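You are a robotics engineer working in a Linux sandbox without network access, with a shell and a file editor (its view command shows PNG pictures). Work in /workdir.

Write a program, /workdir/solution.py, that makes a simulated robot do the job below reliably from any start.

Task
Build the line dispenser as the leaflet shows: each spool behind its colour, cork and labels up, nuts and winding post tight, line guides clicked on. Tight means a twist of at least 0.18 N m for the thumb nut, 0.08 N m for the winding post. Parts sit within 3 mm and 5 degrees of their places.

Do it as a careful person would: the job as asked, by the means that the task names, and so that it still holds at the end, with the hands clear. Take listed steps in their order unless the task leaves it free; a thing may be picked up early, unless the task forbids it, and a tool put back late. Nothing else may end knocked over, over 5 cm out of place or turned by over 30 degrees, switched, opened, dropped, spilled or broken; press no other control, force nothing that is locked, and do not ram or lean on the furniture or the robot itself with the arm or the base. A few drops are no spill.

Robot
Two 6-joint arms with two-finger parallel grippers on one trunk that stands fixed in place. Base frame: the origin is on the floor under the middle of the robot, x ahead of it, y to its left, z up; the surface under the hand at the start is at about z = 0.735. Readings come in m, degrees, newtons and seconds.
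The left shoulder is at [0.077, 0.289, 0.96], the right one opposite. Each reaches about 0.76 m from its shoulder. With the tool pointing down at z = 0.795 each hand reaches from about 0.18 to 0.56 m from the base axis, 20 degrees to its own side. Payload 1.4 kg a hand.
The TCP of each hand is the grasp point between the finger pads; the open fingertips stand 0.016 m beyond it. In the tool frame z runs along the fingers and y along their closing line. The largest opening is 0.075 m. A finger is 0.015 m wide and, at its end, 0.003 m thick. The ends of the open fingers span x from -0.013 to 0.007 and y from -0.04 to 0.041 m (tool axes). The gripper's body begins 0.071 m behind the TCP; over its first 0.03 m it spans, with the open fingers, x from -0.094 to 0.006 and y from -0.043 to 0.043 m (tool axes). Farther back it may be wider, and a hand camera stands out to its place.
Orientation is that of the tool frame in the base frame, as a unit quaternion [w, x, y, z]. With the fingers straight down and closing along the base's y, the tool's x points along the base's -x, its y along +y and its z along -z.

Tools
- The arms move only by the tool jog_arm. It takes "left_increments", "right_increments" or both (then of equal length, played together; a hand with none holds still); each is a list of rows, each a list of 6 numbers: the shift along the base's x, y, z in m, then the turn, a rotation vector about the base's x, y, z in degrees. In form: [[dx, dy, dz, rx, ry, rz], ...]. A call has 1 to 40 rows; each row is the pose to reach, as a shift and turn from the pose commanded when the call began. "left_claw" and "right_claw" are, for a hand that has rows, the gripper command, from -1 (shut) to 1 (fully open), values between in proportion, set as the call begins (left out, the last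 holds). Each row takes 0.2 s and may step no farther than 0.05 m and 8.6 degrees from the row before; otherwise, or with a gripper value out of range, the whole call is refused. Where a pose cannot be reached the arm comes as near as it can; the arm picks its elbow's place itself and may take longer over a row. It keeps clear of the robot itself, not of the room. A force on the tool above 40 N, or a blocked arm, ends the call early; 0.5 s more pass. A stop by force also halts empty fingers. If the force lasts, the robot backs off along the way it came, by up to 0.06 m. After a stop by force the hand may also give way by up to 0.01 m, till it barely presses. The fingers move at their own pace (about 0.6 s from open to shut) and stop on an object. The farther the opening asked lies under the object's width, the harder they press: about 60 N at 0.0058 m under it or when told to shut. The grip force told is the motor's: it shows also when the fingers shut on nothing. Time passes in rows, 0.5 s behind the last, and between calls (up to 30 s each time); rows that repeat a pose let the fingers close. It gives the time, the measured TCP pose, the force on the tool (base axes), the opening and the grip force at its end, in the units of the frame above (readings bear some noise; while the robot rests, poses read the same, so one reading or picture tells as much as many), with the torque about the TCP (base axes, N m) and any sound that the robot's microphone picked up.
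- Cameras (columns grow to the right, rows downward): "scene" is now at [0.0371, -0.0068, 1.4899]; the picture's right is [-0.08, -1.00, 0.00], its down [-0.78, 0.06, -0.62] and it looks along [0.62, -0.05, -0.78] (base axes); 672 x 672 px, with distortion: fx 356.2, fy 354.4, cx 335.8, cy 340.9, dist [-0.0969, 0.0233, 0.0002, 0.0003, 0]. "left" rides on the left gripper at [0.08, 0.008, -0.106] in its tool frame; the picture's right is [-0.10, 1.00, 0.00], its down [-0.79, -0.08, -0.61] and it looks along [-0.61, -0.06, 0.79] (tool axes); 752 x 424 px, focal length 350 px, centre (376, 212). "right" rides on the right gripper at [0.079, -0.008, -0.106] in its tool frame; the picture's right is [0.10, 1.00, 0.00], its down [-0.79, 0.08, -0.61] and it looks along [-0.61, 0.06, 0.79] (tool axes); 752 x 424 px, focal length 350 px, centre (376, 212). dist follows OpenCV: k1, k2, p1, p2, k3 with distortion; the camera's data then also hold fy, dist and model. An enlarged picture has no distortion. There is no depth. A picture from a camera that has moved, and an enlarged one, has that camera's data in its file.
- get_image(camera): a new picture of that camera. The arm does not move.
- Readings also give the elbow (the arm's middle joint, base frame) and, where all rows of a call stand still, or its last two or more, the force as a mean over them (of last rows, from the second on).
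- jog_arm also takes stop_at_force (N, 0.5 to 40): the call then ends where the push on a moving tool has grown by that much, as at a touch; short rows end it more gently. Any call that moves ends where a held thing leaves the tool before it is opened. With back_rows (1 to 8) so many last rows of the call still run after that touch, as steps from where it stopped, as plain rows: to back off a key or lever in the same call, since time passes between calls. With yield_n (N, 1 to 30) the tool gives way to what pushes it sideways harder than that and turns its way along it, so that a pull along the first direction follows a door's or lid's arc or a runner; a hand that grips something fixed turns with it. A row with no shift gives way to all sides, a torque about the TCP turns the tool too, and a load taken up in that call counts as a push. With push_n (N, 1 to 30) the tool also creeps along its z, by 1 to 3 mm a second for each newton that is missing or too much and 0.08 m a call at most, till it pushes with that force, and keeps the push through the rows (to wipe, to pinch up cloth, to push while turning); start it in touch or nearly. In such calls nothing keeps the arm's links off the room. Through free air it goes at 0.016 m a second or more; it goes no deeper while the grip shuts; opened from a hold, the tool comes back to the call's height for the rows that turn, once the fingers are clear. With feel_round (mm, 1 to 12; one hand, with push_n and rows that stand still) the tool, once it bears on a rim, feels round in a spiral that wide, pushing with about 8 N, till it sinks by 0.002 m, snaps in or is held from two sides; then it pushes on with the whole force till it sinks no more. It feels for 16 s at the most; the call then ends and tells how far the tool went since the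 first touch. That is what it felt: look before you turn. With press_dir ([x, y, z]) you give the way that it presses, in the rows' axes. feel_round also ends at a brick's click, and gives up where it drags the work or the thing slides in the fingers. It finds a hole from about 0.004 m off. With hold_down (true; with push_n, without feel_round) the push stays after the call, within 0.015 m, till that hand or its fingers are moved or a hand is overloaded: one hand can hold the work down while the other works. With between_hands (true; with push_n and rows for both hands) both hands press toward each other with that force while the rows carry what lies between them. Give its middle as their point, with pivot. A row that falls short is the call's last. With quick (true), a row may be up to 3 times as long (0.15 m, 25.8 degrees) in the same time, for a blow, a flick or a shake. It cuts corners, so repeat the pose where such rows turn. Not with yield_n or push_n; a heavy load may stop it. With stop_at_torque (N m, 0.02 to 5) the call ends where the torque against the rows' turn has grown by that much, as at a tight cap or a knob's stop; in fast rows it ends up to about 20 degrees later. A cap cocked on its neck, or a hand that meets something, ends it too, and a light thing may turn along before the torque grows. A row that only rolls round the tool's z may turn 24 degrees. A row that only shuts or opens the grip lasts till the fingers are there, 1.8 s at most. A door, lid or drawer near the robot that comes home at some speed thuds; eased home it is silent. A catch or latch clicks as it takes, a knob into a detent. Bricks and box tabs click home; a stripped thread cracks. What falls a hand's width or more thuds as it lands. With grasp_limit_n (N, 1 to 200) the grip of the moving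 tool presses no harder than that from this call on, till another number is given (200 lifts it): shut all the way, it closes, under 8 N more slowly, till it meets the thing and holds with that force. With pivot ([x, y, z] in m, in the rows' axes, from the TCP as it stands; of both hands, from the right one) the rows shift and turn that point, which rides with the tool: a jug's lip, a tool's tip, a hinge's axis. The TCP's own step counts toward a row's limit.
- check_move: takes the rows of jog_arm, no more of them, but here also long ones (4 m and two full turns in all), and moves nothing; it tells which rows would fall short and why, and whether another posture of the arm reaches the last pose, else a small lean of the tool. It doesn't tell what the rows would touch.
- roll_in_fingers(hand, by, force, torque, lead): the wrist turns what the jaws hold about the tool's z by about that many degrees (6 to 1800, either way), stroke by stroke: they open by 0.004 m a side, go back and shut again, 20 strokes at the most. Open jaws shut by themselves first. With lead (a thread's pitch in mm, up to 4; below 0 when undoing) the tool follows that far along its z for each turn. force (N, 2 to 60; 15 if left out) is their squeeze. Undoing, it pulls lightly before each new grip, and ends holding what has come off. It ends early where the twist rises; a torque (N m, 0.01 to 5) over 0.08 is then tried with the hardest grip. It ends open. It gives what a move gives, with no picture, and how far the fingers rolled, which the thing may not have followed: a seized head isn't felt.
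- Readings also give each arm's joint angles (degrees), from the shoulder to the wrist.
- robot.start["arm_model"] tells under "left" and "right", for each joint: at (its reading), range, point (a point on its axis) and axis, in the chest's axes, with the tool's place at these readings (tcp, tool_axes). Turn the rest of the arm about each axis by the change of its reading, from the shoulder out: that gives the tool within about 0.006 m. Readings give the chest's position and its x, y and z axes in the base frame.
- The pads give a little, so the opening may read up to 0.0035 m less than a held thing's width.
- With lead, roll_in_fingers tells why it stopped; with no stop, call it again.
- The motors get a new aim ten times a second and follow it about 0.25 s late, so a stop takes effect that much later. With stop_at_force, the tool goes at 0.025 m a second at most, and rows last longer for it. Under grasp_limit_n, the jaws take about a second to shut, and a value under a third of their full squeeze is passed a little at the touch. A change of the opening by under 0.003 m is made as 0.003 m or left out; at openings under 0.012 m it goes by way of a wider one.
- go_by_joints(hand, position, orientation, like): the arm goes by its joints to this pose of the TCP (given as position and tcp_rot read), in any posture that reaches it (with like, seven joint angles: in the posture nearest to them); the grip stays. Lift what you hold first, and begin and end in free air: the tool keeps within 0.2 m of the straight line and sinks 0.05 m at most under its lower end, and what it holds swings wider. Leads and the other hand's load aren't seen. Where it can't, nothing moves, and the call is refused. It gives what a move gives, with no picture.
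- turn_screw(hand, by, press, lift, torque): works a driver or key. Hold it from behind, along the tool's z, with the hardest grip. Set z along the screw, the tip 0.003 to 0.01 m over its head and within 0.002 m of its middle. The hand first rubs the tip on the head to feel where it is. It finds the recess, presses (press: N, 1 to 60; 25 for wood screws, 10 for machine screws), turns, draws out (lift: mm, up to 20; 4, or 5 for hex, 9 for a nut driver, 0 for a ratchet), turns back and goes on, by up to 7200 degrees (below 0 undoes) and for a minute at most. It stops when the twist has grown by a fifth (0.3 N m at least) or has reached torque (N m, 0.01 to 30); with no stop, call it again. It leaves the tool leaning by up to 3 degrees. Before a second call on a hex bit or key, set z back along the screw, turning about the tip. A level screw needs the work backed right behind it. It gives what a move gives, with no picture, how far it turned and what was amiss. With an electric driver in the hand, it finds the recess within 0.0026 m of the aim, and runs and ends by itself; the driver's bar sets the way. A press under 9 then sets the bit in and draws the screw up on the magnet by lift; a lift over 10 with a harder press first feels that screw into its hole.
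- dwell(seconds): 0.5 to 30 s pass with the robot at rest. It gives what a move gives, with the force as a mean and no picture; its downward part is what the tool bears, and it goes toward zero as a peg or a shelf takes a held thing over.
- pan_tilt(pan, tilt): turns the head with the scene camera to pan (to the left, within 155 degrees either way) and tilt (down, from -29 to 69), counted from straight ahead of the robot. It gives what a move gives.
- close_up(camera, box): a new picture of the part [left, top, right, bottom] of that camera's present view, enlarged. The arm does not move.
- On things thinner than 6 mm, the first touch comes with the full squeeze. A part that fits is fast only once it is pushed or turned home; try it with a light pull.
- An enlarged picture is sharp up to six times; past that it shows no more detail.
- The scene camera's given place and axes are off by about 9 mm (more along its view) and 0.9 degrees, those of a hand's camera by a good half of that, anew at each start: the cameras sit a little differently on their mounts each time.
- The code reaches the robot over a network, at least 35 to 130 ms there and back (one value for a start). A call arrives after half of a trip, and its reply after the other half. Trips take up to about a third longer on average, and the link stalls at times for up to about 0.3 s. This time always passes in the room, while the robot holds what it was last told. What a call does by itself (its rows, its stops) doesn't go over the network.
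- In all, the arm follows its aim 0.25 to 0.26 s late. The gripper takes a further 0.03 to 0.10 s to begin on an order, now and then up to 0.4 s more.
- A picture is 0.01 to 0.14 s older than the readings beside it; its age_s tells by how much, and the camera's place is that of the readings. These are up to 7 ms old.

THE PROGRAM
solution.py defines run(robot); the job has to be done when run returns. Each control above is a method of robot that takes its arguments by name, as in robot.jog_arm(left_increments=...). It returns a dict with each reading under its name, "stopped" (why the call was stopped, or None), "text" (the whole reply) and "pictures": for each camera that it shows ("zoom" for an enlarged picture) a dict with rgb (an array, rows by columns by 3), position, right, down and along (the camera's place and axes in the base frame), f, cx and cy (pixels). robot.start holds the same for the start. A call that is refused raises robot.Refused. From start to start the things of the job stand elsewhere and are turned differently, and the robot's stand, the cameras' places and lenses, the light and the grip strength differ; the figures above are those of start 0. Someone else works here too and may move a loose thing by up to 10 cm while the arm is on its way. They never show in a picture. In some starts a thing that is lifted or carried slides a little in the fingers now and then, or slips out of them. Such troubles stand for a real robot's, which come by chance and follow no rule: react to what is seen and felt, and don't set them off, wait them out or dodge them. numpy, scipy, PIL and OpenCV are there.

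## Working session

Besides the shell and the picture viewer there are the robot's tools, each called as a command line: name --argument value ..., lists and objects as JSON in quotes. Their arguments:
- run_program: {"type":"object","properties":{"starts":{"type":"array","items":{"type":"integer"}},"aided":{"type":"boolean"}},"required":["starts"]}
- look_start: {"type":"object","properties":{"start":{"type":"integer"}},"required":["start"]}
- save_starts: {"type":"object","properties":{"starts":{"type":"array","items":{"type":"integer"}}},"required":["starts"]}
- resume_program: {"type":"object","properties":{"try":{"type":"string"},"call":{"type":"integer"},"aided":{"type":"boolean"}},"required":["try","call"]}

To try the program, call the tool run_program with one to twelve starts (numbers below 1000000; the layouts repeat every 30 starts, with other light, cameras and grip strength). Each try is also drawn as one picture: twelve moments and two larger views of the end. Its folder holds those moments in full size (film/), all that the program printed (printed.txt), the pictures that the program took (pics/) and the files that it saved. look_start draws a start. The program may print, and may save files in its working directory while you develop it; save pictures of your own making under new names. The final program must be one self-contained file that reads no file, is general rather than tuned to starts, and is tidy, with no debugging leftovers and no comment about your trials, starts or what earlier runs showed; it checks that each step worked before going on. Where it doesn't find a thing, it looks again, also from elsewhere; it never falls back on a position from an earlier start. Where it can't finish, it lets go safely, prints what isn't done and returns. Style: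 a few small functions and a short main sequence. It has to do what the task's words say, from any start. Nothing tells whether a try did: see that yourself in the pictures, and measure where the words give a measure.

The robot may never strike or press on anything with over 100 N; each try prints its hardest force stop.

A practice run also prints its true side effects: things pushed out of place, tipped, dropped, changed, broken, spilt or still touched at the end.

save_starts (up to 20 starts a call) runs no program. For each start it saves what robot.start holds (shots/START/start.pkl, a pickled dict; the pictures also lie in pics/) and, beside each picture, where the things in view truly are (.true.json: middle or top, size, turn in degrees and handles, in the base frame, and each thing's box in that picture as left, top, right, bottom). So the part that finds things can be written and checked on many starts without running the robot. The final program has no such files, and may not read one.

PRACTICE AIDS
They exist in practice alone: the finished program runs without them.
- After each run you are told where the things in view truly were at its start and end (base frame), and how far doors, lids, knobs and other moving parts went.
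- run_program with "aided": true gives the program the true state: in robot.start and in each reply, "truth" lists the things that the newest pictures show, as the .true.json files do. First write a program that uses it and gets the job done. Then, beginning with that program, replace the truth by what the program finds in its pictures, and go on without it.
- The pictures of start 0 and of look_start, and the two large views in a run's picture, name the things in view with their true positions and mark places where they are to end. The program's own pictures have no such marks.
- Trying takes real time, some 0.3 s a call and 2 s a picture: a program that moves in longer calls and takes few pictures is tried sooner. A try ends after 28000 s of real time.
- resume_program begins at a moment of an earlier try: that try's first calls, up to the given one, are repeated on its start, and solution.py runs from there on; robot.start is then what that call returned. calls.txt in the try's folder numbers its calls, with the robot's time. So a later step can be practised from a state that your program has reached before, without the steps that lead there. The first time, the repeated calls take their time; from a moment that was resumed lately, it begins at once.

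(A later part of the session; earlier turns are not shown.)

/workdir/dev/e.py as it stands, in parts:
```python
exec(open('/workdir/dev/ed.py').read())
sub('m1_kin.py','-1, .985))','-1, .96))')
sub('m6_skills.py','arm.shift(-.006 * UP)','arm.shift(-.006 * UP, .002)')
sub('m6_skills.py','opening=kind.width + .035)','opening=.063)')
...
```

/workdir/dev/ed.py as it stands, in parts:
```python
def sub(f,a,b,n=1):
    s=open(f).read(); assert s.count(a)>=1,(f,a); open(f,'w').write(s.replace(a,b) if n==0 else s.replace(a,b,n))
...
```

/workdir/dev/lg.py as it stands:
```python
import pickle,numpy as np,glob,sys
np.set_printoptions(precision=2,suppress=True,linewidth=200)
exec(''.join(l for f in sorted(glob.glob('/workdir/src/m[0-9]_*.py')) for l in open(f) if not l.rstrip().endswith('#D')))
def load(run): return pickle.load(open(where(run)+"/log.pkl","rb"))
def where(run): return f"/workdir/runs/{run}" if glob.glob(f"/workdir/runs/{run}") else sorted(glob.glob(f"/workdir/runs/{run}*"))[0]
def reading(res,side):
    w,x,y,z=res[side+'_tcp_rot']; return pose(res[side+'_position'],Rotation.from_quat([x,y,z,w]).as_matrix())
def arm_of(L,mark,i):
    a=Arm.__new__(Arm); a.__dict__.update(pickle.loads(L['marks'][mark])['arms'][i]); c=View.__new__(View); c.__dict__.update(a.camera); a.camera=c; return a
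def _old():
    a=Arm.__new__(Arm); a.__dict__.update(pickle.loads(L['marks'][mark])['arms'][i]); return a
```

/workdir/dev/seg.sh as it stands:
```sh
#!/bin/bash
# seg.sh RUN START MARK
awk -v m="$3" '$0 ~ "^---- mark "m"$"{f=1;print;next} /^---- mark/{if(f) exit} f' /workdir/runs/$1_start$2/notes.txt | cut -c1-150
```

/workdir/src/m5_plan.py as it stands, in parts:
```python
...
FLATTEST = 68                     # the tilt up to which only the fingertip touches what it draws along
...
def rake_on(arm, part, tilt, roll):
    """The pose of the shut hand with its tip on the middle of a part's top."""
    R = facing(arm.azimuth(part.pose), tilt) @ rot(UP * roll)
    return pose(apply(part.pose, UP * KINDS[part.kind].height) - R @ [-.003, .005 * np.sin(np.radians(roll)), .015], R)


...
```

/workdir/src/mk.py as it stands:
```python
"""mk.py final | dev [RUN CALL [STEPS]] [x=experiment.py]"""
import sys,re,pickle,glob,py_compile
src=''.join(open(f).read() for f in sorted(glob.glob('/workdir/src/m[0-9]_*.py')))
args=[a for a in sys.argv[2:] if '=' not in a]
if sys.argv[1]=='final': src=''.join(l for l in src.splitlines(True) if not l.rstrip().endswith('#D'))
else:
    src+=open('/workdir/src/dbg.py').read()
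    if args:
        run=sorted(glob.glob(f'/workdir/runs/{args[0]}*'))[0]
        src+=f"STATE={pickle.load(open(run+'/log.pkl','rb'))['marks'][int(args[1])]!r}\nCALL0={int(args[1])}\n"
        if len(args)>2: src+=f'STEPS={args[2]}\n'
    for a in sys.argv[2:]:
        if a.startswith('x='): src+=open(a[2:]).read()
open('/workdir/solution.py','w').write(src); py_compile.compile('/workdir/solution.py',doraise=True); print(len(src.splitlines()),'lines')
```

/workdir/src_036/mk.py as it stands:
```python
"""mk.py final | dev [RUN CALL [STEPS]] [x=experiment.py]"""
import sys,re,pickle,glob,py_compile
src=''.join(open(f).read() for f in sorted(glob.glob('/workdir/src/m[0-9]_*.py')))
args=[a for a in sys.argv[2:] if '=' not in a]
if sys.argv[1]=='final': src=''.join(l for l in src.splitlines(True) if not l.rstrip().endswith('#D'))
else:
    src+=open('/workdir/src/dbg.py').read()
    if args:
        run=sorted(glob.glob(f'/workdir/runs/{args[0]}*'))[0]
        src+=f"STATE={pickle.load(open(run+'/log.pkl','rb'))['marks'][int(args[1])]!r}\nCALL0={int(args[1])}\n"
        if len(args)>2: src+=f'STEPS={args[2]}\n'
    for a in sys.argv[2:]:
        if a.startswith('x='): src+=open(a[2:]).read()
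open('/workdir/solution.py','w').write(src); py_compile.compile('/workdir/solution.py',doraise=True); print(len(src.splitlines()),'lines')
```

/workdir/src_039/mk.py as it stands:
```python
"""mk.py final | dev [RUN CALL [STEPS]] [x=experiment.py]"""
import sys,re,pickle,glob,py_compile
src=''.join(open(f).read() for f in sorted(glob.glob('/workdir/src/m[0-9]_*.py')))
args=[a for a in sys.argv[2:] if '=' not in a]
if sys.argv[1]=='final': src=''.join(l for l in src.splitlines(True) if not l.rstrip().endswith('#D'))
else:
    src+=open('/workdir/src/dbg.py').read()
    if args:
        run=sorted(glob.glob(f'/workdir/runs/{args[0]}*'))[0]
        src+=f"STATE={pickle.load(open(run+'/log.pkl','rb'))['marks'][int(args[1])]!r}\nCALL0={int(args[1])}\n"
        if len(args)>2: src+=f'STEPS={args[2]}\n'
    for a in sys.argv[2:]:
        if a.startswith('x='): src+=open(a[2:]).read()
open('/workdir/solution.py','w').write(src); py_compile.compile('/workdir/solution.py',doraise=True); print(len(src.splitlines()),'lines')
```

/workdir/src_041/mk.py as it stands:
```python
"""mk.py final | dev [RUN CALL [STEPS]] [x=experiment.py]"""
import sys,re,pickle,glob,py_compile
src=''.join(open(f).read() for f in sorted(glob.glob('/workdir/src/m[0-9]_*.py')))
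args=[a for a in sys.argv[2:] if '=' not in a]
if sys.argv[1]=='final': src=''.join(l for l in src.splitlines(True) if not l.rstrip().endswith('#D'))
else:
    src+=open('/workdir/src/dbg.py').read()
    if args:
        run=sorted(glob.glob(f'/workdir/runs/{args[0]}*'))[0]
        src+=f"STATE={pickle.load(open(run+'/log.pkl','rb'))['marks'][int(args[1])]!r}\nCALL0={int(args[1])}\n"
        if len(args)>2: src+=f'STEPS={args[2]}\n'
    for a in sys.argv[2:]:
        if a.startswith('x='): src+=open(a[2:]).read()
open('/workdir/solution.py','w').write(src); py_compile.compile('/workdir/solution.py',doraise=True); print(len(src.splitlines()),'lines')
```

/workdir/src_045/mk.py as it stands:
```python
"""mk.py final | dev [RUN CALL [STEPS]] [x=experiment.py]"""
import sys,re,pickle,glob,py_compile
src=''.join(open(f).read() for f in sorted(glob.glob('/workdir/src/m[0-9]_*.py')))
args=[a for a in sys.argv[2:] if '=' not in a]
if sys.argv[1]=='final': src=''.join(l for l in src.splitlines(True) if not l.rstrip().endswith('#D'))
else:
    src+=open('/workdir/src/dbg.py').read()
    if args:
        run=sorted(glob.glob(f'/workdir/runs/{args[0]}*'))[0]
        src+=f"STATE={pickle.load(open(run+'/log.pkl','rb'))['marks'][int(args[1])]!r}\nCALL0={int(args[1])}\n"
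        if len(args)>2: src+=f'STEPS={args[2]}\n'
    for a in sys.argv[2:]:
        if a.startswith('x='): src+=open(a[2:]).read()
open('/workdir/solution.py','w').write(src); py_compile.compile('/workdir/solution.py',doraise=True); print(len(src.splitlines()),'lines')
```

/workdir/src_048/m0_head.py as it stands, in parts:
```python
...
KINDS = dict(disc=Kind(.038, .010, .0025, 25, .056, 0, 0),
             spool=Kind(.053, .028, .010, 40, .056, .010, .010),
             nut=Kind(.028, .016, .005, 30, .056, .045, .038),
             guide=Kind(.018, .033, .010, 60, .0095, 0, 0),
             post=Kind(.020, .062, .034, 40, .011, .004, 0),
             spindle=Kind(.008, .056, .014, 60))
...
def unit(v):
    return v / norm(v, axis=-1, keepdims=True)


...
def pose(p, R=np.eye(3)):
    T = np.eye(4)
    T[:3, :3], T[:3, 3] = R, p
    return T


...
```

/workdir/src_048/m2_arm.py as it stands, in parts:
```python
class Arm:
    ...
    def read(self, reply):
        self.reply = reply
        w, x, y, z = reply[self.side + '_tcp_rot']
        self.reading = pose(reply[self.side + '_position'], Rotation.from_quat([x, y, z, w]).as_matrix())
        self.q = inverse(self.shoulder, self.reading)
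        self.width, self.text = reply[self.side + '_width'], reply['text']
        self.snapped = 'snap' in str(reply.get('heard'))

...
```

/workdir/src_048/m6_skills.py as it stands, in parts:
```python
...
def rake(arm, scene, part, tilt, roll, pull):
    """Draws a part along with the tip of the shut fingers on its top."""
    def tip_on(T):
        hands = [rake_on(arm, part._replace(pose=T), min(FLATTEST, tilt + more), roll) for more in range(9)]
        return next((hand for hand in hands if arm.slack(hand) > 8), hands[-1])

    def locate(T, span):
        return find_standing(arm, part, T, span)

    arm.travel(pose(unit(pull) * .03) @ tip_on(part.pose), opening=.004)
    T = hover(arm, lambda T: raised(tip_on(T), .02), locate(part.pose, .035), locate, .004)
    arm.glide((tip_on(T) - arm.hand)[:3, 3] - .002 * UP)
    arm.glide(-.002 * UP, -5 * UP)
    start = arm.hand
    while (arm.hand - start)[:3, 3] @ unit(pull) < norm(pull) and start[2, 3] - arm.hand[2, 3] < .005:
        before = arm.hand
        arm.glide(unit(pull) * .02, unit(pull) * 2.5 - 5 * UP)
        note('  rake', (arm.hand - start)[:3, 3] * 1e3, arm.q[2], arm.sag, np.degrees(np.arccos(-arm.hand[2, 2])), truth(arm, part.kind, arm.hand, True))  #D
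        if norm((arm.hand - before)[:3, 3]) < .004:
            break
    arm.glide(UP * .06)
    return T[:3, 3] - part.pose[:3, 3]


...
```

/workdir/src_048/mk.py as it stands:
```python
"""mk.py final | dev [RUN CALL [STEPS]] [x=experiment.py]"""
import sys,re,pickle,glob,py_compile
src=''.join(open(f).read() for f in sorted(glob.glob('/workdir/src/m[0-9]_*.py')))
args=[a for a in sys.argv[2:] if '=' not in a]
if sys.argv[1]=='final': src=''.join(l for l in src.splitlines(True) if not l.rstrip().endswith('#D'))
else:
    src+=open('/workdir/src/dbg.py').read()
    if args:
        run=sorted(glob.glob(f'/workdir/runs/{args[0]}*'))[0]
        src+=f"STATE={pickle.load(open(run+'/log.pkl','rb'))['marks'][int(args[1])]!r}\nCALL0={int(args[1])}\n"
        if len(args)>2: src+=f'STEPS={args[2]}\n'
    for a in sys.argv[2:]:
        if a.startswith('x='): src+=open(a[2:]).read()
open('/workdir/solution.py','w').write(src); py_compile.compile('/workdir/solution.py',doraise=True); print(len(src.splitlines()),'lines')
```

```bash
cd /workdir; for r in runs/048* runs/050*; do awk -v r=$r '/^---- mark/{m=$3} /^MOVE rake/{print r, m, $0}' $r/notes.txt 2>/dev/null; done | cut -c1-150; dev/seg.sh 050 447 279; dev/seg.sh 050 445 $(awk '/^---- mark/{m=$3} /^MOVE rake left spool/{print m; exit}' runs/050_start445/notes.txt)
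```

```text
runs/048_start431 276 MOVE rake left disc  [753. 235.] 0 48 90 [-0.08  0.01 -0.  ]
runs/048_start431 288 MOVE rake left disc  [760. 234.] 0 48 90 [-0.09  0.01 -0.  ]
runs/048_start431 301 MOVE rake left disc  [747. 237.] 0 48 90 [-0.07  0.01 -0.  ]
runs/048_start431 314 MOVE rake left disc  [732. 239.] 0 48 90 [-0.06  0.01 -0.  ]
runs/048_start431 326 MOVE rake left disc  [742. 239.] 0 48 90 [-0.07  0.01 -0.  ]
runs/048_start431 338 MOVE rake left disc  [745. 239.] 0 48 90 [-0.07  0.01 -0.  ]
runs/048_start432 170 MOVE rake left disc  [704. 541.] 0 48 90 [-0.07 -0.03 -0.  ]
runs/048_start432 185 MOVE rake left disc  [690. 539.] 0 48 90 [-0.05 -0.02 -0.  ]
runs/048_start434 275 MOVE rake left spool yellow [675. 544.] 0 48 90 [-0.04 -0.02 -0.  ]
runs/048_start435 280 MOVE rake left spool yellow [765. 331.] 0 48 90 [-0.09 -0.   -0.  ]
runs/048_start438 192 MOVE rake right disc  [714. -11.] 0 52 90 [-0.09 -0.04 -0.  ]
runs/048_start440 390 MOVE rake left disc  [798. 252.] 0 64 90 [-0.12  0.01 -0.  ]
runs/048_start441 191 MOVE rake right disc  [678. -55.] 0 48 90 [-0.05 -0.02 -0.  ]
runs/048_start441 203 MOVE rake right disc  [683. -55.] 0 48 90 [-0.05 -0.02 -0.  ]
runs/048_start441 326 MOVE rake left spool yellow [693. 264.] 0 48 90 [-0.03  0.   -0.  ]
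runs/050_start432 170 MOVE rake left disc  [704. 542.] 0 48 90 [-0.07 -0.03 -0.  ]
runs/050_start445 185 MOVE rake left disc  [718. 427.] 0 48 90 [-0.05 -0.01 -0.  ]
runs/050_start445 308 MOVE rake left spool yellow [728. 268.] 0 48 90 [-0.05  0.   -0.  ]
runs/050_start445 328 MOVE rake left spool yellow [784.34 267.23] -8 64 90 [-0.11  0.   -0.  ]
runs/050_start445 361 MOVE rake left spool yellow [783.41 269.37] 1 64 90 [-0.11  0.   -0.  ]
runs/050_start445 380 MOVE rake left spool yellow [699. 281.] 0 48 90 [-0.03  0.   -0.  ]
runs/050_start447 279 MOVE rake left spool yellow [752. 430.] 0 48 90 [-0.09 -0.02 -0.  ]
---- mark 279
SCENE -0.44 [333. -48.] 92.0 9 of 9 offset [ 21.05 -15.89   0.  ] t=446.9 call=282 pics=79
MOVE rake left spool yellow [752. 430.] 0 48 90 [-0.09 -0.02 -0.  ]
spool score 0.89 78 moved [ 2.84 -0.61 11.89] [ 0.75 -0.77  0.02]
spool score 0.77 81 moved [-0.41  0.88  0.43] [0.53 0.14 0.07]
  off [ 2.4  -1.04  5.38] [-0.12 -0.24 -0.1 ]
spool score 0.67 83 moved [ 0.04 -0.18  0.45] [ 0.47 -0.06 -0.16]
  off [-0.93 -1.06 -3.18] [-0.11  0.27 -0.22]
  rake [-19.69  -3.9    0.71] 65.95 -0.0208 48.67 
  rake [-39.68  -6.2    0.61] 74.87 -0.0208 48.28 
  rake [-60.27  -8.4    0.52] 83.02 -0.0208 47.93 
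  rake [-82.36 -10.01   0.43] 90.65 -0.0208 47.41 
  rake [-120.43  -13.61  -26.24] 98.63 -0.0208 42.36 
---- mark 308
SCENE -0.54 [354.   0.] -56.0 9 of 9 offset [15.66  6.64  0.  ] t=511.6 call=311 pics=88
MOVE rake left spool yellow [728. 268.] 0 48 90 [-0.05  0.   -0.  ]
spool score 0.89 85 moved [ 9.95  3.66 -7.69] [ 0.49 -1.12 -0.1 ]
spool score 0.09 55 moved [-7.59 -4.48 -2.22] [0.47 0.53 0.07]
spool score 0.2 61 moved [30.22 22.08  7.77] [ 0.66  0.6  -0.11]
MISS the spool is not where it was
```

```bash
cd /workdir; cat dev/jl.py; cat dev/hp.py; python dev/jl.py 050_start445:left:308:330
```

```text
exec(open('/workdir/dev/lg.py').read())
for a in sys.argv[1:]:
    run,side,lo,hi=a.split(':'); L=load(run); print(run)
    for n,name,kw,res,p in L['log']:
        if int(lo)<=n<=int(hi) and name=='jog_arm':
            T=reading(res,side); print(n,T[:3,3]*1e3,'tilt',round(np.degrees(np.arccos(-T[2,2])),1),res[side+'_joint angles'],res[side+'_wrist_force'],res[side+'_width'],res.get('heard'),str(res['stopped'])[:40])
import glob,sys,cv2,numpy as np,os,json
d=glob.glob(f'/workdir/runs/{sys.argv[1]}*')[0]; lo,hi=map(int,sys.argv[2].split('-')); w=int(sys.argv[3]) if len(sys.argv)>3 else 300
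ps=sorted(glob.glob(d+'/pics/*.png'),key=lambda p:int(os.path.basename(p).split('_')[0])); tiles=[]; h=w*424//752
for p in ps:
    n=int(os.path.basename(p).split('_')[0])
    if not lo<=n<=hi or json.load(open(p[:-3]+'json'))['position'][2]>1.3: continue
    im=cv2.imread(p); s=h/im.shape[0]; im=cv2.resize(im,None,fx=s,fy=s,interpolation=cv2.INTER_AREA); t=np.zeros((h,w,3),np.uint8); t[:im.shape[0],:min(w,im.shape[1])]=im[:h,:w]
    cv2.putText(t,os.path.basename(p)[:-4][:6],(3,16),0,.55,(0,0,255),2); tiles.append(t)
c=1800//w
while len(tiles)%c: tiles.append(tiles[0]*0)
cv2.imwrite('/workdir/pics/a.png',np.vstack([np.hstack(tiles[i:i+c]) for i in range(0,len(tiles),c)])); print(len(tiles))
050_start445
309 [188.6 524.4 941.5] tilt 6.0 [-60.8, 12.7, 0.0, 100.5, 72.7, 88.8, -0.4] [-1.5, -1.0, -2.4] 0.0745 None None
313 [678.3 273.1 842.3] tilt 41.7 [7.0, 52.2, 0.0, 74.7, 11.4, 91.5, -85.3] [-7.0, 1.6, 0.4] 0.0031 None None
315 [720.2 274.3 772. ] tilt 42.1 [6.6, 70.4, 0.0, 56.2, 11.3, 92.3, -86.3] [-8.4, 1.0, 2.1] 0.0031 None None
318 [719.6 274.1 772.2] tilt 42.1 [6.7, 70.2, 0.0, 56.6, 11.1, 92.3, -86.3] [-1.8, -0.4, -0.1] 0.0031 None None
319 [719.5 274.1 772.3] tilt 42.1 [6.7, 70.1, 0.0, 56.7, 11.1, 92.3, -86.3] [-0.3, -0.4, 0.0] 0.0231 None None
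320 [717.9 273.3 802.2] tilt 41.7 [6.8, 66.5, 0.0, 56.5, 15.3, 92.4, -86.3] [0.0, -0.2, -2.3] 0.0231 None None
321 [713.2 274.1 810.2] tilt 40.3 [6.7, 65.2, 0.0, 56.4, 18.2, 92.4, -86.3] [-1.0, 1.1, -2.2] 0.0231 None None
322 [192.  530.4 937. ] tilt 4.9 [-60.3, 13.4, 0.0, 100.4, 71.0, 89.4, -1.6] [2.9, 3.1, 1.5] 0.0751 None None
326 [481.3 281.9 856.3] tilt 27.5 [1.9, 23.2, 0.0, 107.1, 22.2, 88.6, -0.3] [0.5, -0.7, 2.3] 0.0751 None None
329 [188.5 522.3 936. ] tilt 6.4 [-60.6, 13.0, 0.0, 101.5, 71.9, 88.9, -0.4] [0.8, -0.4, -1.1] 0.0751 None None
```

```bash
cd /workdir; ls runs/050_start445/pics | sed -n 170,200p | grep png; python dev/hp.py 050_start445 88-97 450
```

```text
163_left.png
166_zoom.png
172_left.png
173_zoom.png
175_left.png
185_left.png
186_zoom.png
188_zoom.png
189_zoom.png
193_right.png
196_zoom.png
202_right.png
203_zoom.png
205_right.png
207_right.png
217_right.pngTraceback (most recent call last):
  File "/workdir/dev/hp.py", line 11, in <module>
    cv2.imwrite('/workdir/pics/a.png',np.vstack([np.hstack(tiles[i:i+c]) for i in range(0,len(tiles),c)])); print(len(tiles))
                                      ~~~~~~~~~^^^^^^^^^^^^^^^^^^^^^^^^^^^^^^^^^^^^^^^^^^^^^^^^^^^^^^^^^^
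    return _nx.concatenate(arrs, 0, dtype=dtype, casting=casting)
           ~~~~~~~~~~~~~~~^^^^^^^^^^^^^^^^^^^^^^^^^^^^^^^^^^^^^^^
ValueError: need at least one array to concatenate
```

View /workdir/pics/a.png

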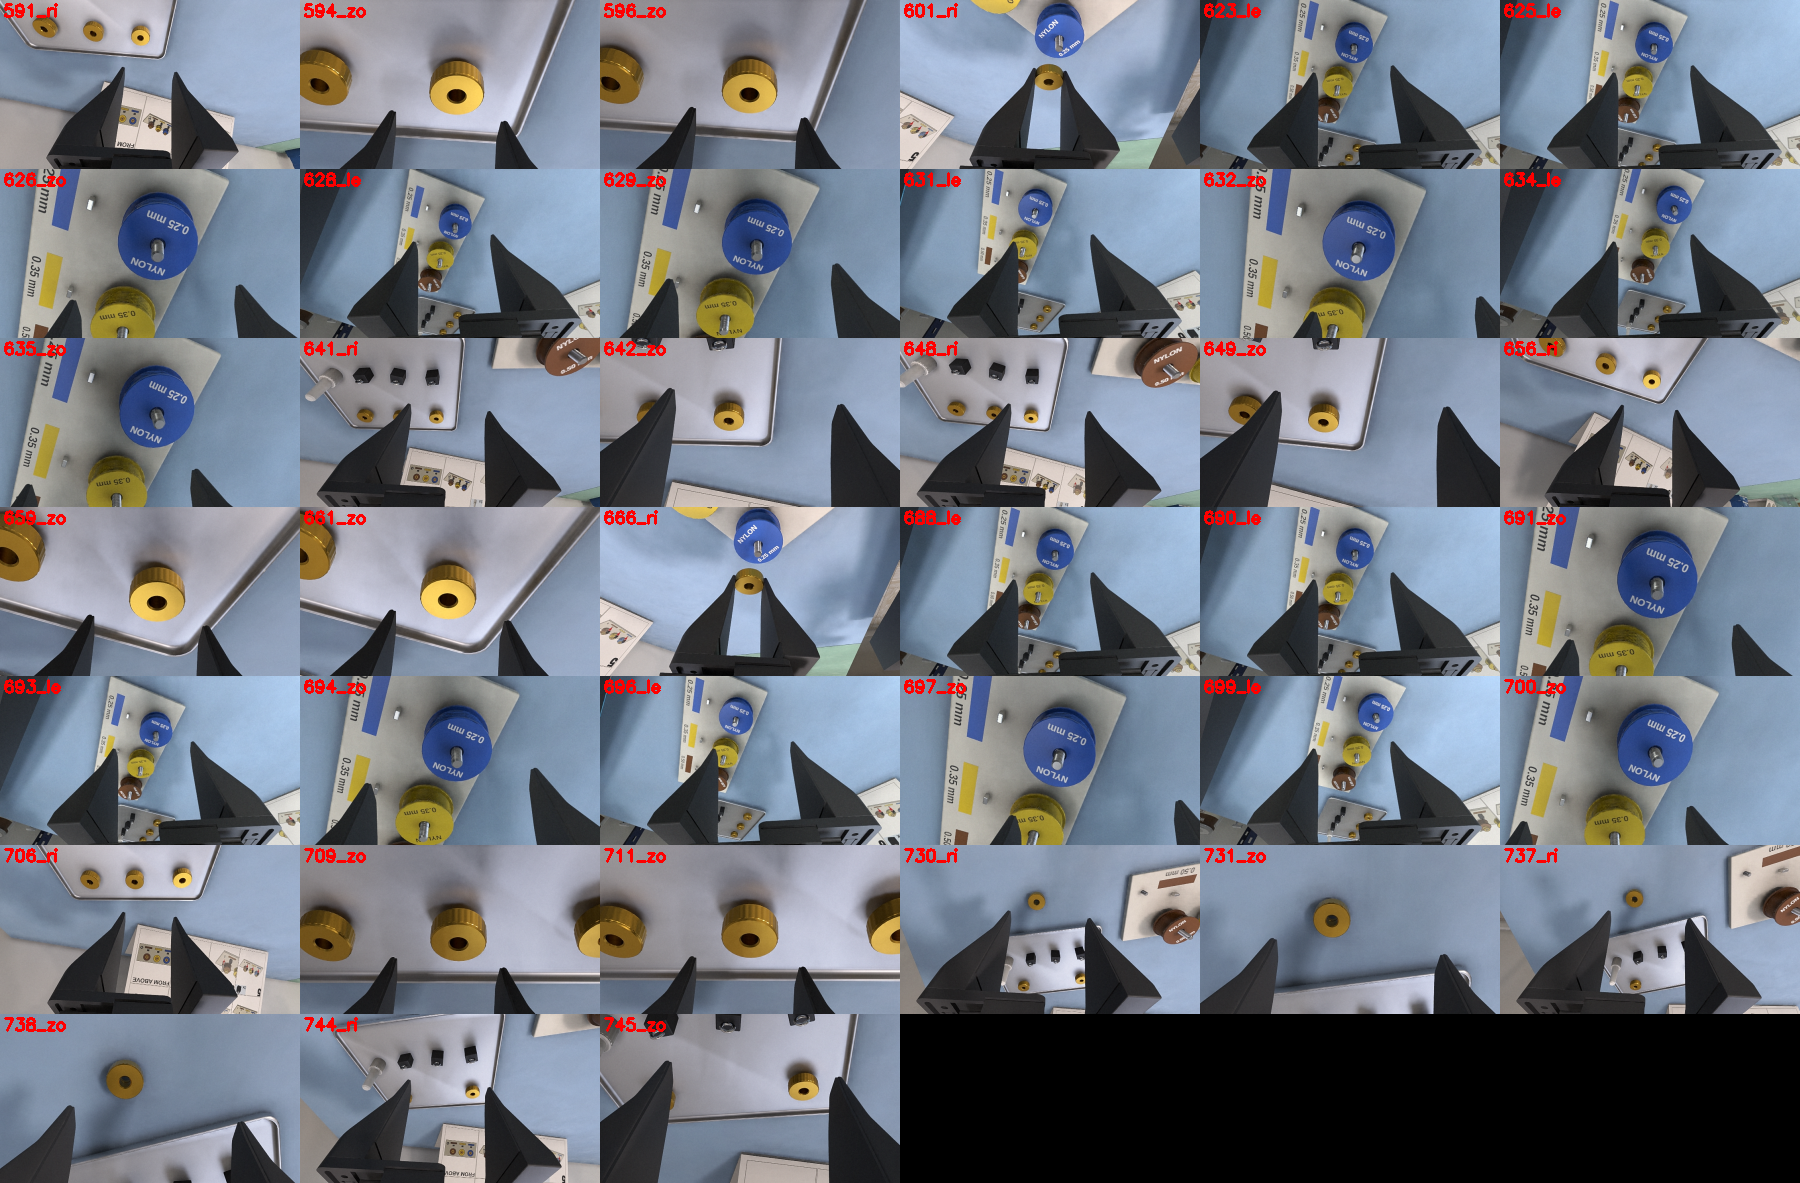

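```bash
cd /workdir; python dev/hp.py 050_start445 308-362 450
```

```text
16
```

View /workdir/pics/a.png

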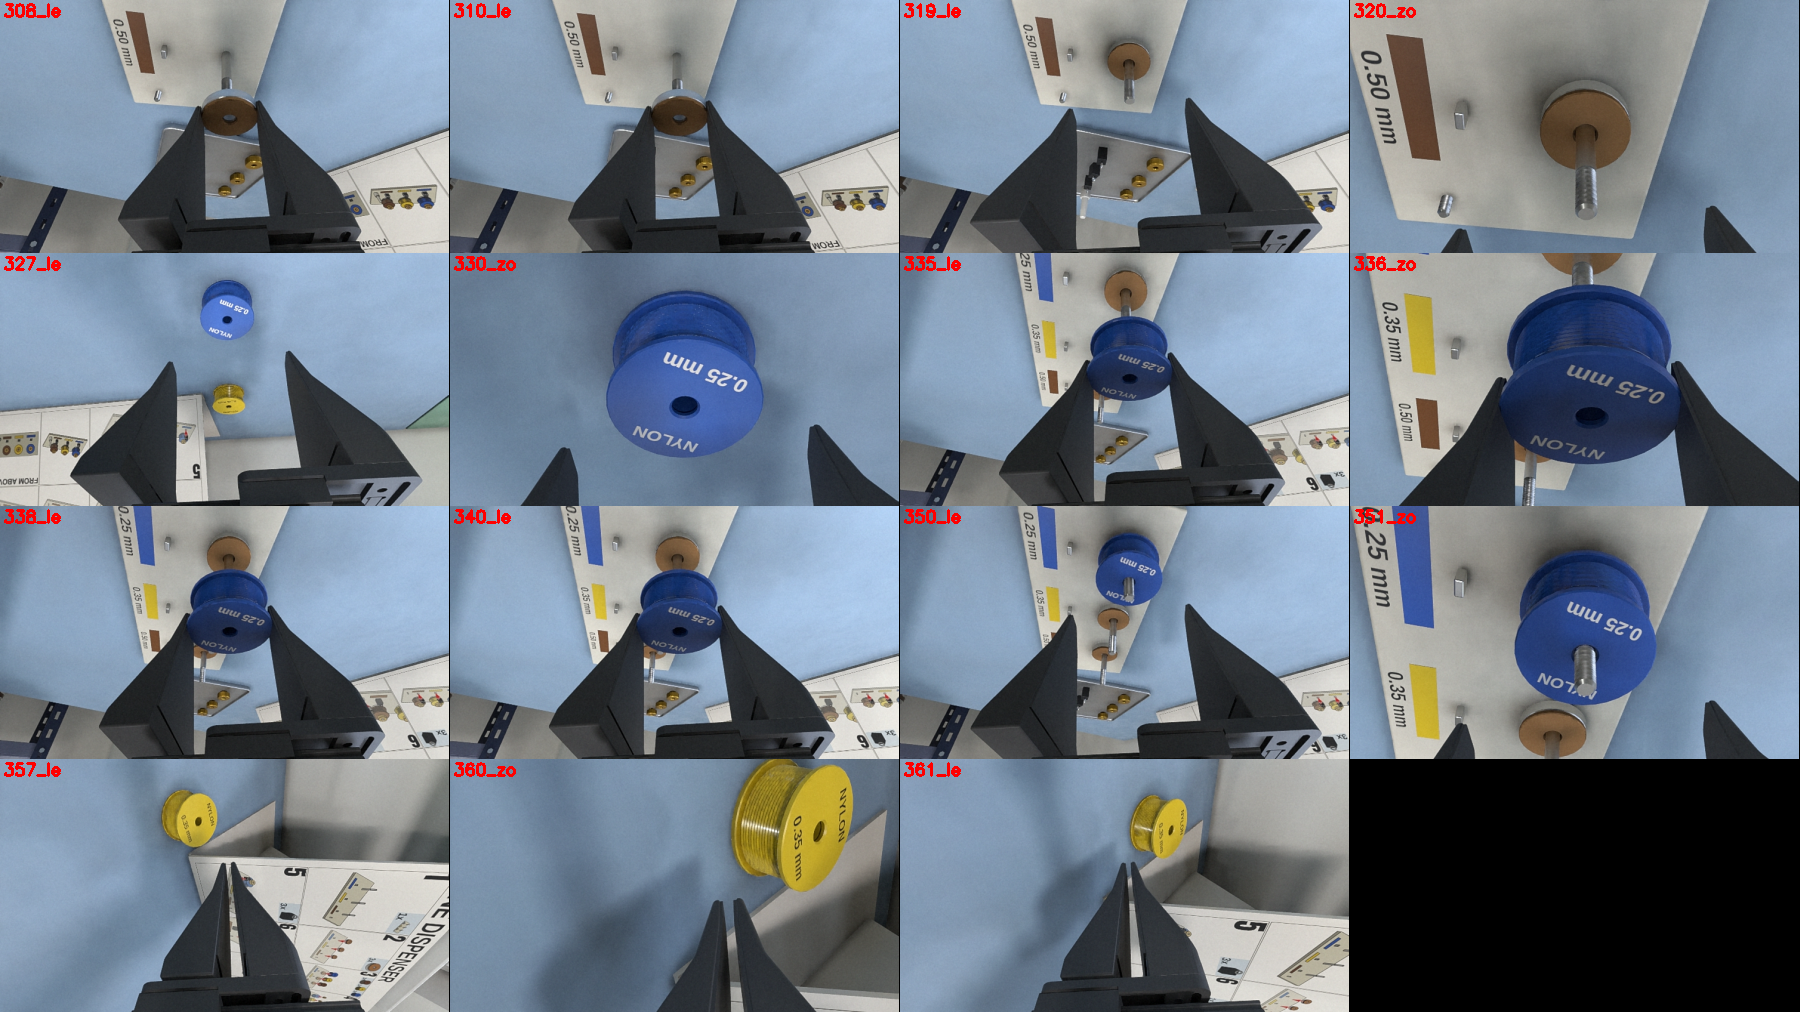

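```bash
cd /workdir; cp -r src src_050; cd src; python - <<'E'
exec(open('/workdir/dev/ed.py').read())
sub('m6_skills.py','''    """Draws a part along with the tip of the shut fingers on its top."""
    def tip_on(T):
        hands = [rake_on(arm, part._replace(pose=T), min(FLATTEST, tilt + more), roll) for more in range(9)]
''','''    """Draws a part along with the tip of the shut fingers on its top, behind its middle if the arm is long enough."""
    def tip_on(T):
        hands = [pose(-behind * unit(pull)) @ rake_on(arm, part._replace(pose=T), min(FLATTEST, tilt + more), roll)
                 for behind in (KINDS[part.kind].width / 6, 0) for more in range(9)]
''')
E
python mk.py dev 048_start431 276 1; grep -c . ../runs/048_start431/calls.txt; sed -n 270,282p ../runs/048_start431/calls.txt
```

```text
1882 lines
1120
270 463.3 s jog_arm
271 464.8 s jog_arm
272 466.4 s jog_arm
273 467.4 s jog_arm
274 468.3 s jog_arm
275 469.6 s jog_arm
276 470.6 s jog_arm
277 475.0 s jog_arm
278 475.0 s close_up
279 475.1 s close_up
280 483.6 s go_by_joints
281 489.4 s jog_arm
282 489.4 s get_image
```

resume_program --try "048_start431" --call 276 --aided true

```text
start 431: the program ran to its end; ended at 638 s after 87 calls; force stops 0; side effects: none; picture: runs/051_start431/film.png
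truly, at the start (base frame, m): dispenser base middle [0.587, 0.024, 0.769], turned -110.0 degrees; brake disc middle [0.373, -0.081, 0.74], turned -170.0 degrees; suture spool middle [0.593, 0.235, 0.749], turned -124.0 degrees; brake disc middle [0.438, 0.064, 0.74], turned 86.0 degrees; suture spool middle [0.659, 0.323, 0.749], turned -113.0 degrees; brake disc middle [0.763, 0.232, 0.74], turned -110.0 degrees; suture spool middle [0.484, 0.287, 0.749], turned -24.0 degrees; thumb nut middle [0.555, -0.297, 0.747], turned 4.0 degrees; line guide middle [0.466, -0.304, 0.755], turned -78.0 degrees; thumb nut middle [0.56, -0.367, 0.747], turned 4.0 degrees; line guide middle [0.469, -0.356, 0.755], turned -98.0 degrees; thumb nut middle [0.565, -0.437, 0.747], turned 4.0 degrees; line guide middle [0.473, -0.408, 0.755], turned -81.0 degrees; winding post middle [0.482, -0.458, 0.77], turned 4.0 degrees; fittings tray middle [0.511, -0.376, 0.74], turned -86.0 degrees
truly, at the end (base frame, m): dispenser base middle [0.345, 0.012, 0.769], turned -83.0 degrees; brake disc middle [0.371, 0.027, 0.752], turned -161.0 degrees; suture spool middle [0.473, 0.199, 0.749], turned -132.0 degrees; brake disc middle [0.362, 0.107, 0.752], turned 90.0 degrees; suture spool middle [0.659, 0.33, 0.749], turned -119.0 degrees; brake disc middle [0.38, -0.053, 0.752], turned -100.0 degrees; suture spool middle [0.484, 0.287, 0.749], turned -24.0 degrees; thumb nut middle [0.555, -0.297, 0.747], turned 4.0 degrees; line guide middle [0.466, -0.304, 0.755], turned -78.0 degrees; thumb nut middle [0.56, -0.367, 0.747], turned 4.0 degrees; line guide middle [0.469, -0.356, 0.755], turned -98.0 degrees; thumb nut middle [0.565, -0.437, 0.747], turned 4.0 degrees; line guide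 middle [0.473, -0.408, 0.755], turned -81.0 degrees; winding post middle [0.482, -0.458, 0.77], turned 4.0 degrees; fittings tray middle [0.511, -0.376, 0.74], turned -86.0 degrees
```

```bash
cd /workdir; cut -c1-150 runs/051_start431/notes.txt | head -70; dev/seg.sh 048 431 276
```

```text
---- mark 276
SCENE -0.64 [348.  18.] -84.0 11 of 11 offset [ 9.85  9.52 -0.  ] t=475.0 call=279 pics=2
MOVE rake left disc  [753. 235.] 0 48 90 [-0.08  0.01 -0.  ]
disc score 0.84 90 moved [ 7.13 -0.52  5.42] [-0.38 -0.1   0.01]
disc score 0.62 89 moved [ 0.38 -0.2  -1.12] [-0.08 -0.18  0.01]
  off [-3.49 -1.18 -0.22] [0.02 0.62 0.01]
  rake [-20.1   1.5   0.8] 57.76 -0.009 48.38 T [0.758, 0.233, 0.74] tilt 0
  rake [-43.5    5.    -8.49] 68.42 -0.009 47.4 T [0.76, 0.233, 0.74] tilt 0
---- mark 291
SCENE -0.64 [351.  18.] -84.0 11 of 11 offset [13.6   9.16 -0.  ] t=503.8 call=294 pics=8
MOVE rake left disc  [753. 235.] 0 48 90 [-0.08  0.01 -0.  ]
disc score 0.82 88 moved [ 4.48 -0.32  1.42] [-0.54 -0.27 -3.68]
disc score 0.62 90 moved [-0.45  0.41 -0.1 ] [-0.05  0.01  0.02]
  off [-0.3  -0.28 -0.66] [ 0.03  0.3  -0.11]
  rake [-21.3   2.5   0.3] 61.41 -0.0093 48.25 T [0.742, 0.236, 0.74] tilt 0
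  rake [-41.7   5.1   0.5] 71.71 -0.0093 48.33 T [0.722, 0.239, 0.74] tilt 0
  rake [-60.8   8.3   0.2] 79.86 -0.0093 48.18 T [0.704, 0.243, 0.74] tilt 0
  rake [-81.    12.29   0.01] 87.56 -0.0093 47.99 T [0.684, 0.246, 0.74] tilt 0
---- mark 310
SCENE -0.64 [354.  18.] -84.0 11 of 11 offset [15.62  9.2  -0.  ] t=535.1 call=313 pics=16
MOVE shift_part left disc  [682. 248.] 15 tilt 37 to [460. 380.]
disc score 0.78 67 moved [-6.25 -2.33  6.75] [ 0.39 -1.67 -0.83]
disc score 0.69 92 moved [10.96  3.04 -7.88] [-0.34 -0.89  0.15]
  off [-12.04  -2.93   6.88] [-0.22  0.16 -0.14]
disc score 0.69 105 moved [-0.18  0.09  0.15] [-0.36 -0.87 -0.02]
  off [-0.76 -0.32 -3.15] [0.22 0.12 0.  ]
  creep [-0.76 -0.32 19.35]
  creep [ 0.64 -1.32  0.14]
  creep [ 0.64 -1.32  0.14]
  creep [ 0.64 -1.32  0.14]
shut 0.0364 [ 2.49 -1.51  2.21]
down [470.42 382.95 734.62] T [0.471, 0.377, 0.74] tilt 1
---- mark 334
SCENE -0.64 [357.  18.] -84.0 11 of 11 offset [17.88  9.6   0.  ] t=576.5 call=337 pics=22
MOVE mount left disc  [477. 378.] 11 tilt 0 disc brown [68. 28.] 103
disc score 0.88 92 moved [-7.25  4.5  -1.78] [ 0.43 -0.43 -0.37]
disc score 0.73 89 moved [ 1.84  0.31 -3.56] [ 0.78  0.32 -0.02]
  off [-0.86  0.08  4.18] [ 0.   -0.41 -0.23]
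  creep [-0.86  0.08 26.68]
  creep [-0.24 -0.24 -0.32]
  creep [-0.24 -0.24 -0.32]
  creep [-0.24 -0.24 -0.32]
shut 0.0364 [ 0.01 -0.34  2.23]
base 84 [341.69   1.46] -80.23 lean [2.39 1.98] sag -3.59
disc score 0.62 87 moved [-0.4   0.45 -0.  ] [1.53 0.8  0.  ]
  face disc 0.0611 1.0
held [-1.8   0.55 16.26] w 0.0364 T [0.394, -0.044, 0.834] tilt 1
base 130 [340.82   2.39] -80.57 lean [2.54 2.55] sag -4.62
  off [ 0.89  0.05 -2.47] [0.69 0.33 0.17]
lined T-est [ 1.15 -0.02 -0.53] tilt 1 yaw -17.0
  press 3 h 56.12 xy [ 1.6  -0.72]
  !! 354 stopped in row 1 (left hand): it sank and bears again, or is held from two sides; the commanded pose is now the measured one
  felt h 1.93 [ -5.1   -2.25 -57.63] 24 False [0.4, 1.0, 1.5]
base 173 [340.01   2.22] -80.75 lean [2.46 2.72] sag -5.47
disc score 0.67 90 moved [-0.69 -0.04  0.3 ] [ 0.19 -0.65 -0.  ]
sits [-0.07 -0.69  0.3 ] T-est [ 0.85 -0.49 -0.3 ] tilt 0 yaw -17.0
END t=638.4 call=363 pics=29
---- mark 276
SCENE -0.64 [348.  18.] -84.0 11 of 11 offset [ 9.85  9.52 -0.  ] t=475.0 call=279 pics=73
MOVE rake left disc  [753. 235.] 0 48 90 [-0.08  0.01 -0.  ]
disc score 0.83 89 moved [ 7.2  -0.74  5.67] [-0.26 -0.09  0.01]
disc score 0.64 87 moved [ 0.07 -0.04 -1.45] [-0.07 -0.03  0.01]
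  off [-2.05 -1.41  1.96] [-0.25  0.23 -0.01]
  rake [-23.7    2.59  -8.69] 62.19 -0.0089 47.57 
```

```bash
cd /workdir; python dev/jl.py 051_start431:left:280:310
```

```text
051_start431
281 [708.8 240.2 856.3] tilt 48.7 [9.3, 55.5, 0.0, 69.7, 6.1, 90.7, -84.6] [-7.0, 0.8, 1.6] 0.0055 None None
283 [749.2 236.8 778.1] tilt 49.1 [9.1, 75.6, 0.0, 48.7, 6.6, 91.1, -85.5] [-8.2, 1.6, 3.2] 0.0055 None None
285 [755.9 236.5 766.5] tilt 50.3 [9.0, 78.9, 0.0, 45.5, 5.3, 91.0, -85.6] [-8.3, 0.3, 4.1] 0.0052 None None
286 [757.4 234.7 763.9] tilt 50.5 [9.1, 79.8, 0.0, 44.3, 5.4, 90.9, -85.5] [-8.0, 0.7, 7.4] 0.0052 None None
287 [737.3 236.2 764.7] tilt 50.1 [9.3, 73.1, 0.0, 58.0, -1.3, 91.0, -85.4] [6.1, -0.3, 5.1] 0.0049 None None
289 [713.9 239.7 755.4] tilt 49.1 [9.4, 69.0, 0.0, 68.5, -6.7, 91.2, -85.1] [8.4, -1.2, 1.3] 0.0049 None None
291 [716.5 239.9 815.2] tilt 49.7 [9.4, 61.6, 0.0, 68.8, -0.1, 91.3, -85.2] [2.0, 0.1, -1.9] 0.0055 None None
292 [193.2 529.9 955.9] tilt 2.9 [-60.8, 6.5, 0.0, 103.0, 68.4, 88.0, -2.0] [2.3, 3.2, 0.0] 0.0749 None None
296 [707.6 241.2 858.4] tilt 48.6 [9.2, 55.1, 0.0, 69.8, 6.5, 90.7, -84.7] [-6.8, 1.7, 0.9] 0.0039 None None
298 [748.9 238.5 778. ] tilt 49.5 [9.0, 75.1, 0.0, 50.0, 5.5, 90.9, -85.7] [-9.0, 1.2, 2.5] 0.0039 None None
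300 [752.3 237.8 766. ] tilt 50.5 [9.0, 77.5, 0.0, 48.6, 3.5, 91.0, -85.7] [-8.3, 0.5, 4.0] 0.0039 None None
301 [752.1 236.4 763.6] tilt 50.2 [9.1, 77.9, 0.0, 48.2, 3.6, 91.0, -85.7] [-2.7, 0.4, 6.6] 0.0036 None None
302 [730.8 238.9 763.9] tilt 50.0 [9.2, 71.6, 0.0, 61.5, -3.1, 91.1, -85.6] [6.6, -1.0, 4.4] 0.0034 None None
304 [710.4 241.5 764.1] tilt 50.1 [9.3, 66.8, 0.0, 71.7, -8.5, 91.1, -85.6] [6.0, -0.1, 3.6] 0.0034 None None
306 [691.3 244.7 763.8] tilt 49.9 [9.3, 63.1, 0.0, 79.8, -12.8, 91.2, -85.6] [5.8, -0.7, 4.4] 0.0034 None None
308 [671.1 248.7 763.6] tilt 49.7 [9.3, 59.5, 0.0, 87.6, -16.9, 91.3, -85.6] [5.6, -0.7, 3.3] 0.0034 None None
310 [672.9 249.4 821.9] tilt 50.1 [9.2, 51.5, 0.0, 87.7, -9.2, 91.5, -85.7] [1.0, -1.2, -2.3] 0.0039 None None
```

```bash
cd /workdir/src; python mk.py dev 050_start447 279 1
```

```text
1882 lines
```

resume_program --try "050_start447" --call 279 --aided true

```text
start 447: the program ran to its end; ended at 570 s after 78 calls; force stops 0; side effects: none; picture: runs/052_start447/film.png
truly, at the start (base frame, m): dispenser base middle [0.511, 0.057, 0.769], turned 1.0 degrees; brake disc middle [0.295, 0.376, 0.74], turned 46.0 degrees; suture spool middle [0.633, 0.37, 0.749], turned 87.0 degrees; brake disc middle [0.605, 0.223, 0.74], turned -37.0 degrees; suture spool middle [0.756, 0.423, 0.749], turned -62.0 degrees; brake disc middle [0.437, 0.223, 0.74], turned 121.0 degrees; suture spool middle [0.425, 0.375, 0.749], turned -31.0 degrees; thumb nut middle [0.59, -0.129, 0.747], turned -4.0 degrees; line guide middle [0.5, -0.122, 0.755], turned -86.0 degrees; thumb nut middle [0.585, -0.199, 0.747], turned -4.0 degrees; line guide middle [0.496, -0.174, 0.755], turned -106.0 degrees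; thumb nut middle [0.58, -0.268, 0.747], turned -4.0 degrees; line guide middle [0.493, -0.226, 0.755], turned -89.0 degrees; winding post middle [0.494, -0.277, 0.77], turned -4.0 degrees; fittings tray middle [0.535, -0.2, 0.74], turned -94.0 degrees
truly, at the end (base frame, m): dispenser base middle [0.326, -0.052, 0.769], turned 90.0 degrees; suture spool middle [0.298, -0.143, 0.771], turned 106.0 degrees; brake disc middle [0.299, 0.017, 0.752], turned -82.0 degrees; suture spool middle [0.298, -0.063, 0.771], turned -166.0 degrees; suture spool middle [0.425, 0.375, 0.749], turned -31.0 degrees; thumb nut middle [0.59, -0.129, 0.747], turned -4.0 degrees; line guide middle [0.5, -0.122, 0.755], turned -86.0 degrees; thumb nut middle [0.585, -0.199, 0.747], turned -4.0 degrees; line guide middle [0.496, -0.174, 0.755], turned -106.0 degrees; thumb nut middle [0.58, -0.268, 0.747], turned -4.0 degrees; line guide middle [0.493, -0.226, 0.755], turned -89.0 degrees; winding post middle [0.494, -0.277, 0.77], turned -4.0 degrees; fittings tray middle [0.535, -0.2, 0.74], turned -94.0 degrees
```

```bash
cd /workdir; grep -E "^MOVE|rake|MISS|off " runs/052_start447/notes.txt | cut -c1-150 | head -40; cd src; python mk.py dev 048_start441 191 1
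```

```text
MOVE rake left spool yellow [752. 430.] 0 48 90 [-0.09 -0.02 -0.  ]
  off [ 0.26 -0.69  1.69] [-0.03  0.21 -0.2 ]
  rake [-20.39  -3.6    0.81] 60.94 -0.0202 49.35 T [0.74, 0.422, 0.749] tilt 0
  rake [-39.89  -6.2    0.91] 70.7 -0.0202 49.17 T [0.721, 0.42, 0.749] tilt 0
  rake [-59.98  -8.3    0.71] 79.06 -0.0202 48.79 T [0.702, 0.418, 0.749] tilt 0
  rake [-80.38 -10.5    0.42] 86.93 -0.0202 48.72 T [0.682, 0.417, 0.749] tilt 0
  rake [-101.87  -12.41    0.42] 94.31 -0.0202 48.37 T [0.661, 0.415, 0.749] tilt 0
MOVE shift_part left spool yellow [660. 421.] 11 tilt 32 to [480. 300.]
  off [-3.43 -2.55 -2.93] [0.04 0.25 1.34]
  off [0.81 0.1  0.03] [ 0.02 -0.07  0.64]
MOVE mount left spool yellow [490. 308.] 1 tilt 0 spool yellow [-12.  28.] 173
  off [1.27 0.93 1.36] [-0.2  -0.95  0.22]
  off [ 2.38 -0.25  1.27] [-0.27  0.38 -0.09]
  off [-0.07 -0.15 -0.76] [-0.01  0.4  -0.08]
1882 lines
```

resume_program --try "048_start441" --call 191 --aided true

```text
start 441: the program ran to its end; ended at 450 s after 78 calls; force stops 0; side effects: none; picture: runs/053_start441/film.png
truly, at the start (base frame, m): dispenser base middle [0.529, 0.017, 0.769], turned 68.0 degrees; brake disc middle [0.612, 0.367, 0.74], turned 30.0 degrees; suture spool middle [0.59, 0.221, 0.749], turned -105.0 degrees; brake disc middle [0.522, 0.264, 0.74], turned 97.0 degrees; suture spool middle [0.693, 0.269, 0.749], turned -105.0 degrees; brake disc middle [0.685, -0.056, 0.74], turned 20.0 degrees; suture spool middle [0.446, 0.235, 0.749], turned -69.0 degrees; thumb nut middle [0.579, -0.283, 0.747], turned -9.0 degrees; line guide middle [0.49, -0.269, 0.755], turned -91.0 degrees; thumb nut middle [0.568, -0.353, 0.747], turned -9.0 degrees; line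 guide middle [0.482, -0.321, 0.755], turned -111.0 degrees; thumb nut middle [0.557, -0.422, 0.747], turned -9.0 degrees; line guide middle [0.474, -0.372, 0.755], turned -94.0 degrees; winding post middle [0.471, -0.423, 0.77], turned -9.0 degrees; fittings tray middle [0.518, -0.35, 0.74], turned -99.0 degrees
truly, at the end (base frame, m): dispenser base middle [0.35, -0.039, 0.769], turned 91.0 degrees; brake disc middle [0.322, -0.051, 0.752], turned 40.0 degrees; suture spool middle [0.59, 0.221, 0.749], turned -105.0 degrees; brake disc middle [0.324, -0.131, 0.752], turned 46.0 degrees; suture spool middle [0.693, 0.269, 0.749], turned -105.0 degrees; brake disc middle [0.321, 0.028, 0.752], turned 53.0 degrees; suture spool middle [0.446, 0.235, 0.749], turned -69.0 degrees; thumb nut middle [0.579, -0.283, 0.747], turned -9.0 degrees; line guide middle [0.49, -0.269, 0.755], turned -91.0 degrees; thumb nut middle [0.568, -0.353, 0.747], turned -9.0 degrees; line guide middle [0.482, -0.321, 0.755], turned -111.0 degrees; thumb nut middle [0.557, -0.422, 0.747], turned -9.0 degrees; line guide middle [0.474, -0.372, 0.755], turned -94.0 degrees; winding post middle [0.471, -0.423, 0.77], turned -9.0 degrees; fittings tray middle [0.518, -0.35, 0.74], turned -99.0 degrees
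```

```bash
cd /workdir; grep -E "^MOVE|rake|MISS|off " runs/053_start441/notes.txt | cut -c1-150 | head -40
```

```text
MOVE rake right disc  [678. -55.] 0 48 90 [-0.05 -0.02 -0.  ]
  off [-1.78 -3.35 -1.89] [-0.33  0.49 -0.34]
  rake [-19.   -7.5   0.5] 72.9 0.0017 48.87 T [0.669, -0.06, 0.74] tilt 0
  rake [-38.5 -13.5   0.4] 81.18 0.0017 48.55 T [0.65, -0.066, 0.74] tilt 0
  rake [-66.1  -20.89  -8.8 ] 89.42 0.0017 46.37 T [0.649, -0.066, 0.74] tilt 0
MOVE shift_part right disc  [646. -65.] 22 tilt 37 to [ 480. -140.]
  off [-9.35 -8.09  7.82] [ 0.02 -0.19 -0.01]
  off [-0.2  -0.78 -0.47] [0.21 0.07 0.02]
MOVE mount right disc  [ 491. -134.] 21 tilt 0 disc brown [68. 28.] -37
  off [-0.79 -4.14 -1.59] [ 0.1   0.23 -0.3 ]
  off [2.99 0.46 2.06] [ 0.27 -0.68 -0.05]
  off [-0.21 -0.07  0.8 ] [ 0.05 -0.14  0.17]
  off [2.89 0.11 3.27] [ 0.22  0.02 -0.28]
  off [1.17 0.07 0.05] [ 0.18  0.04 -0.04]
```

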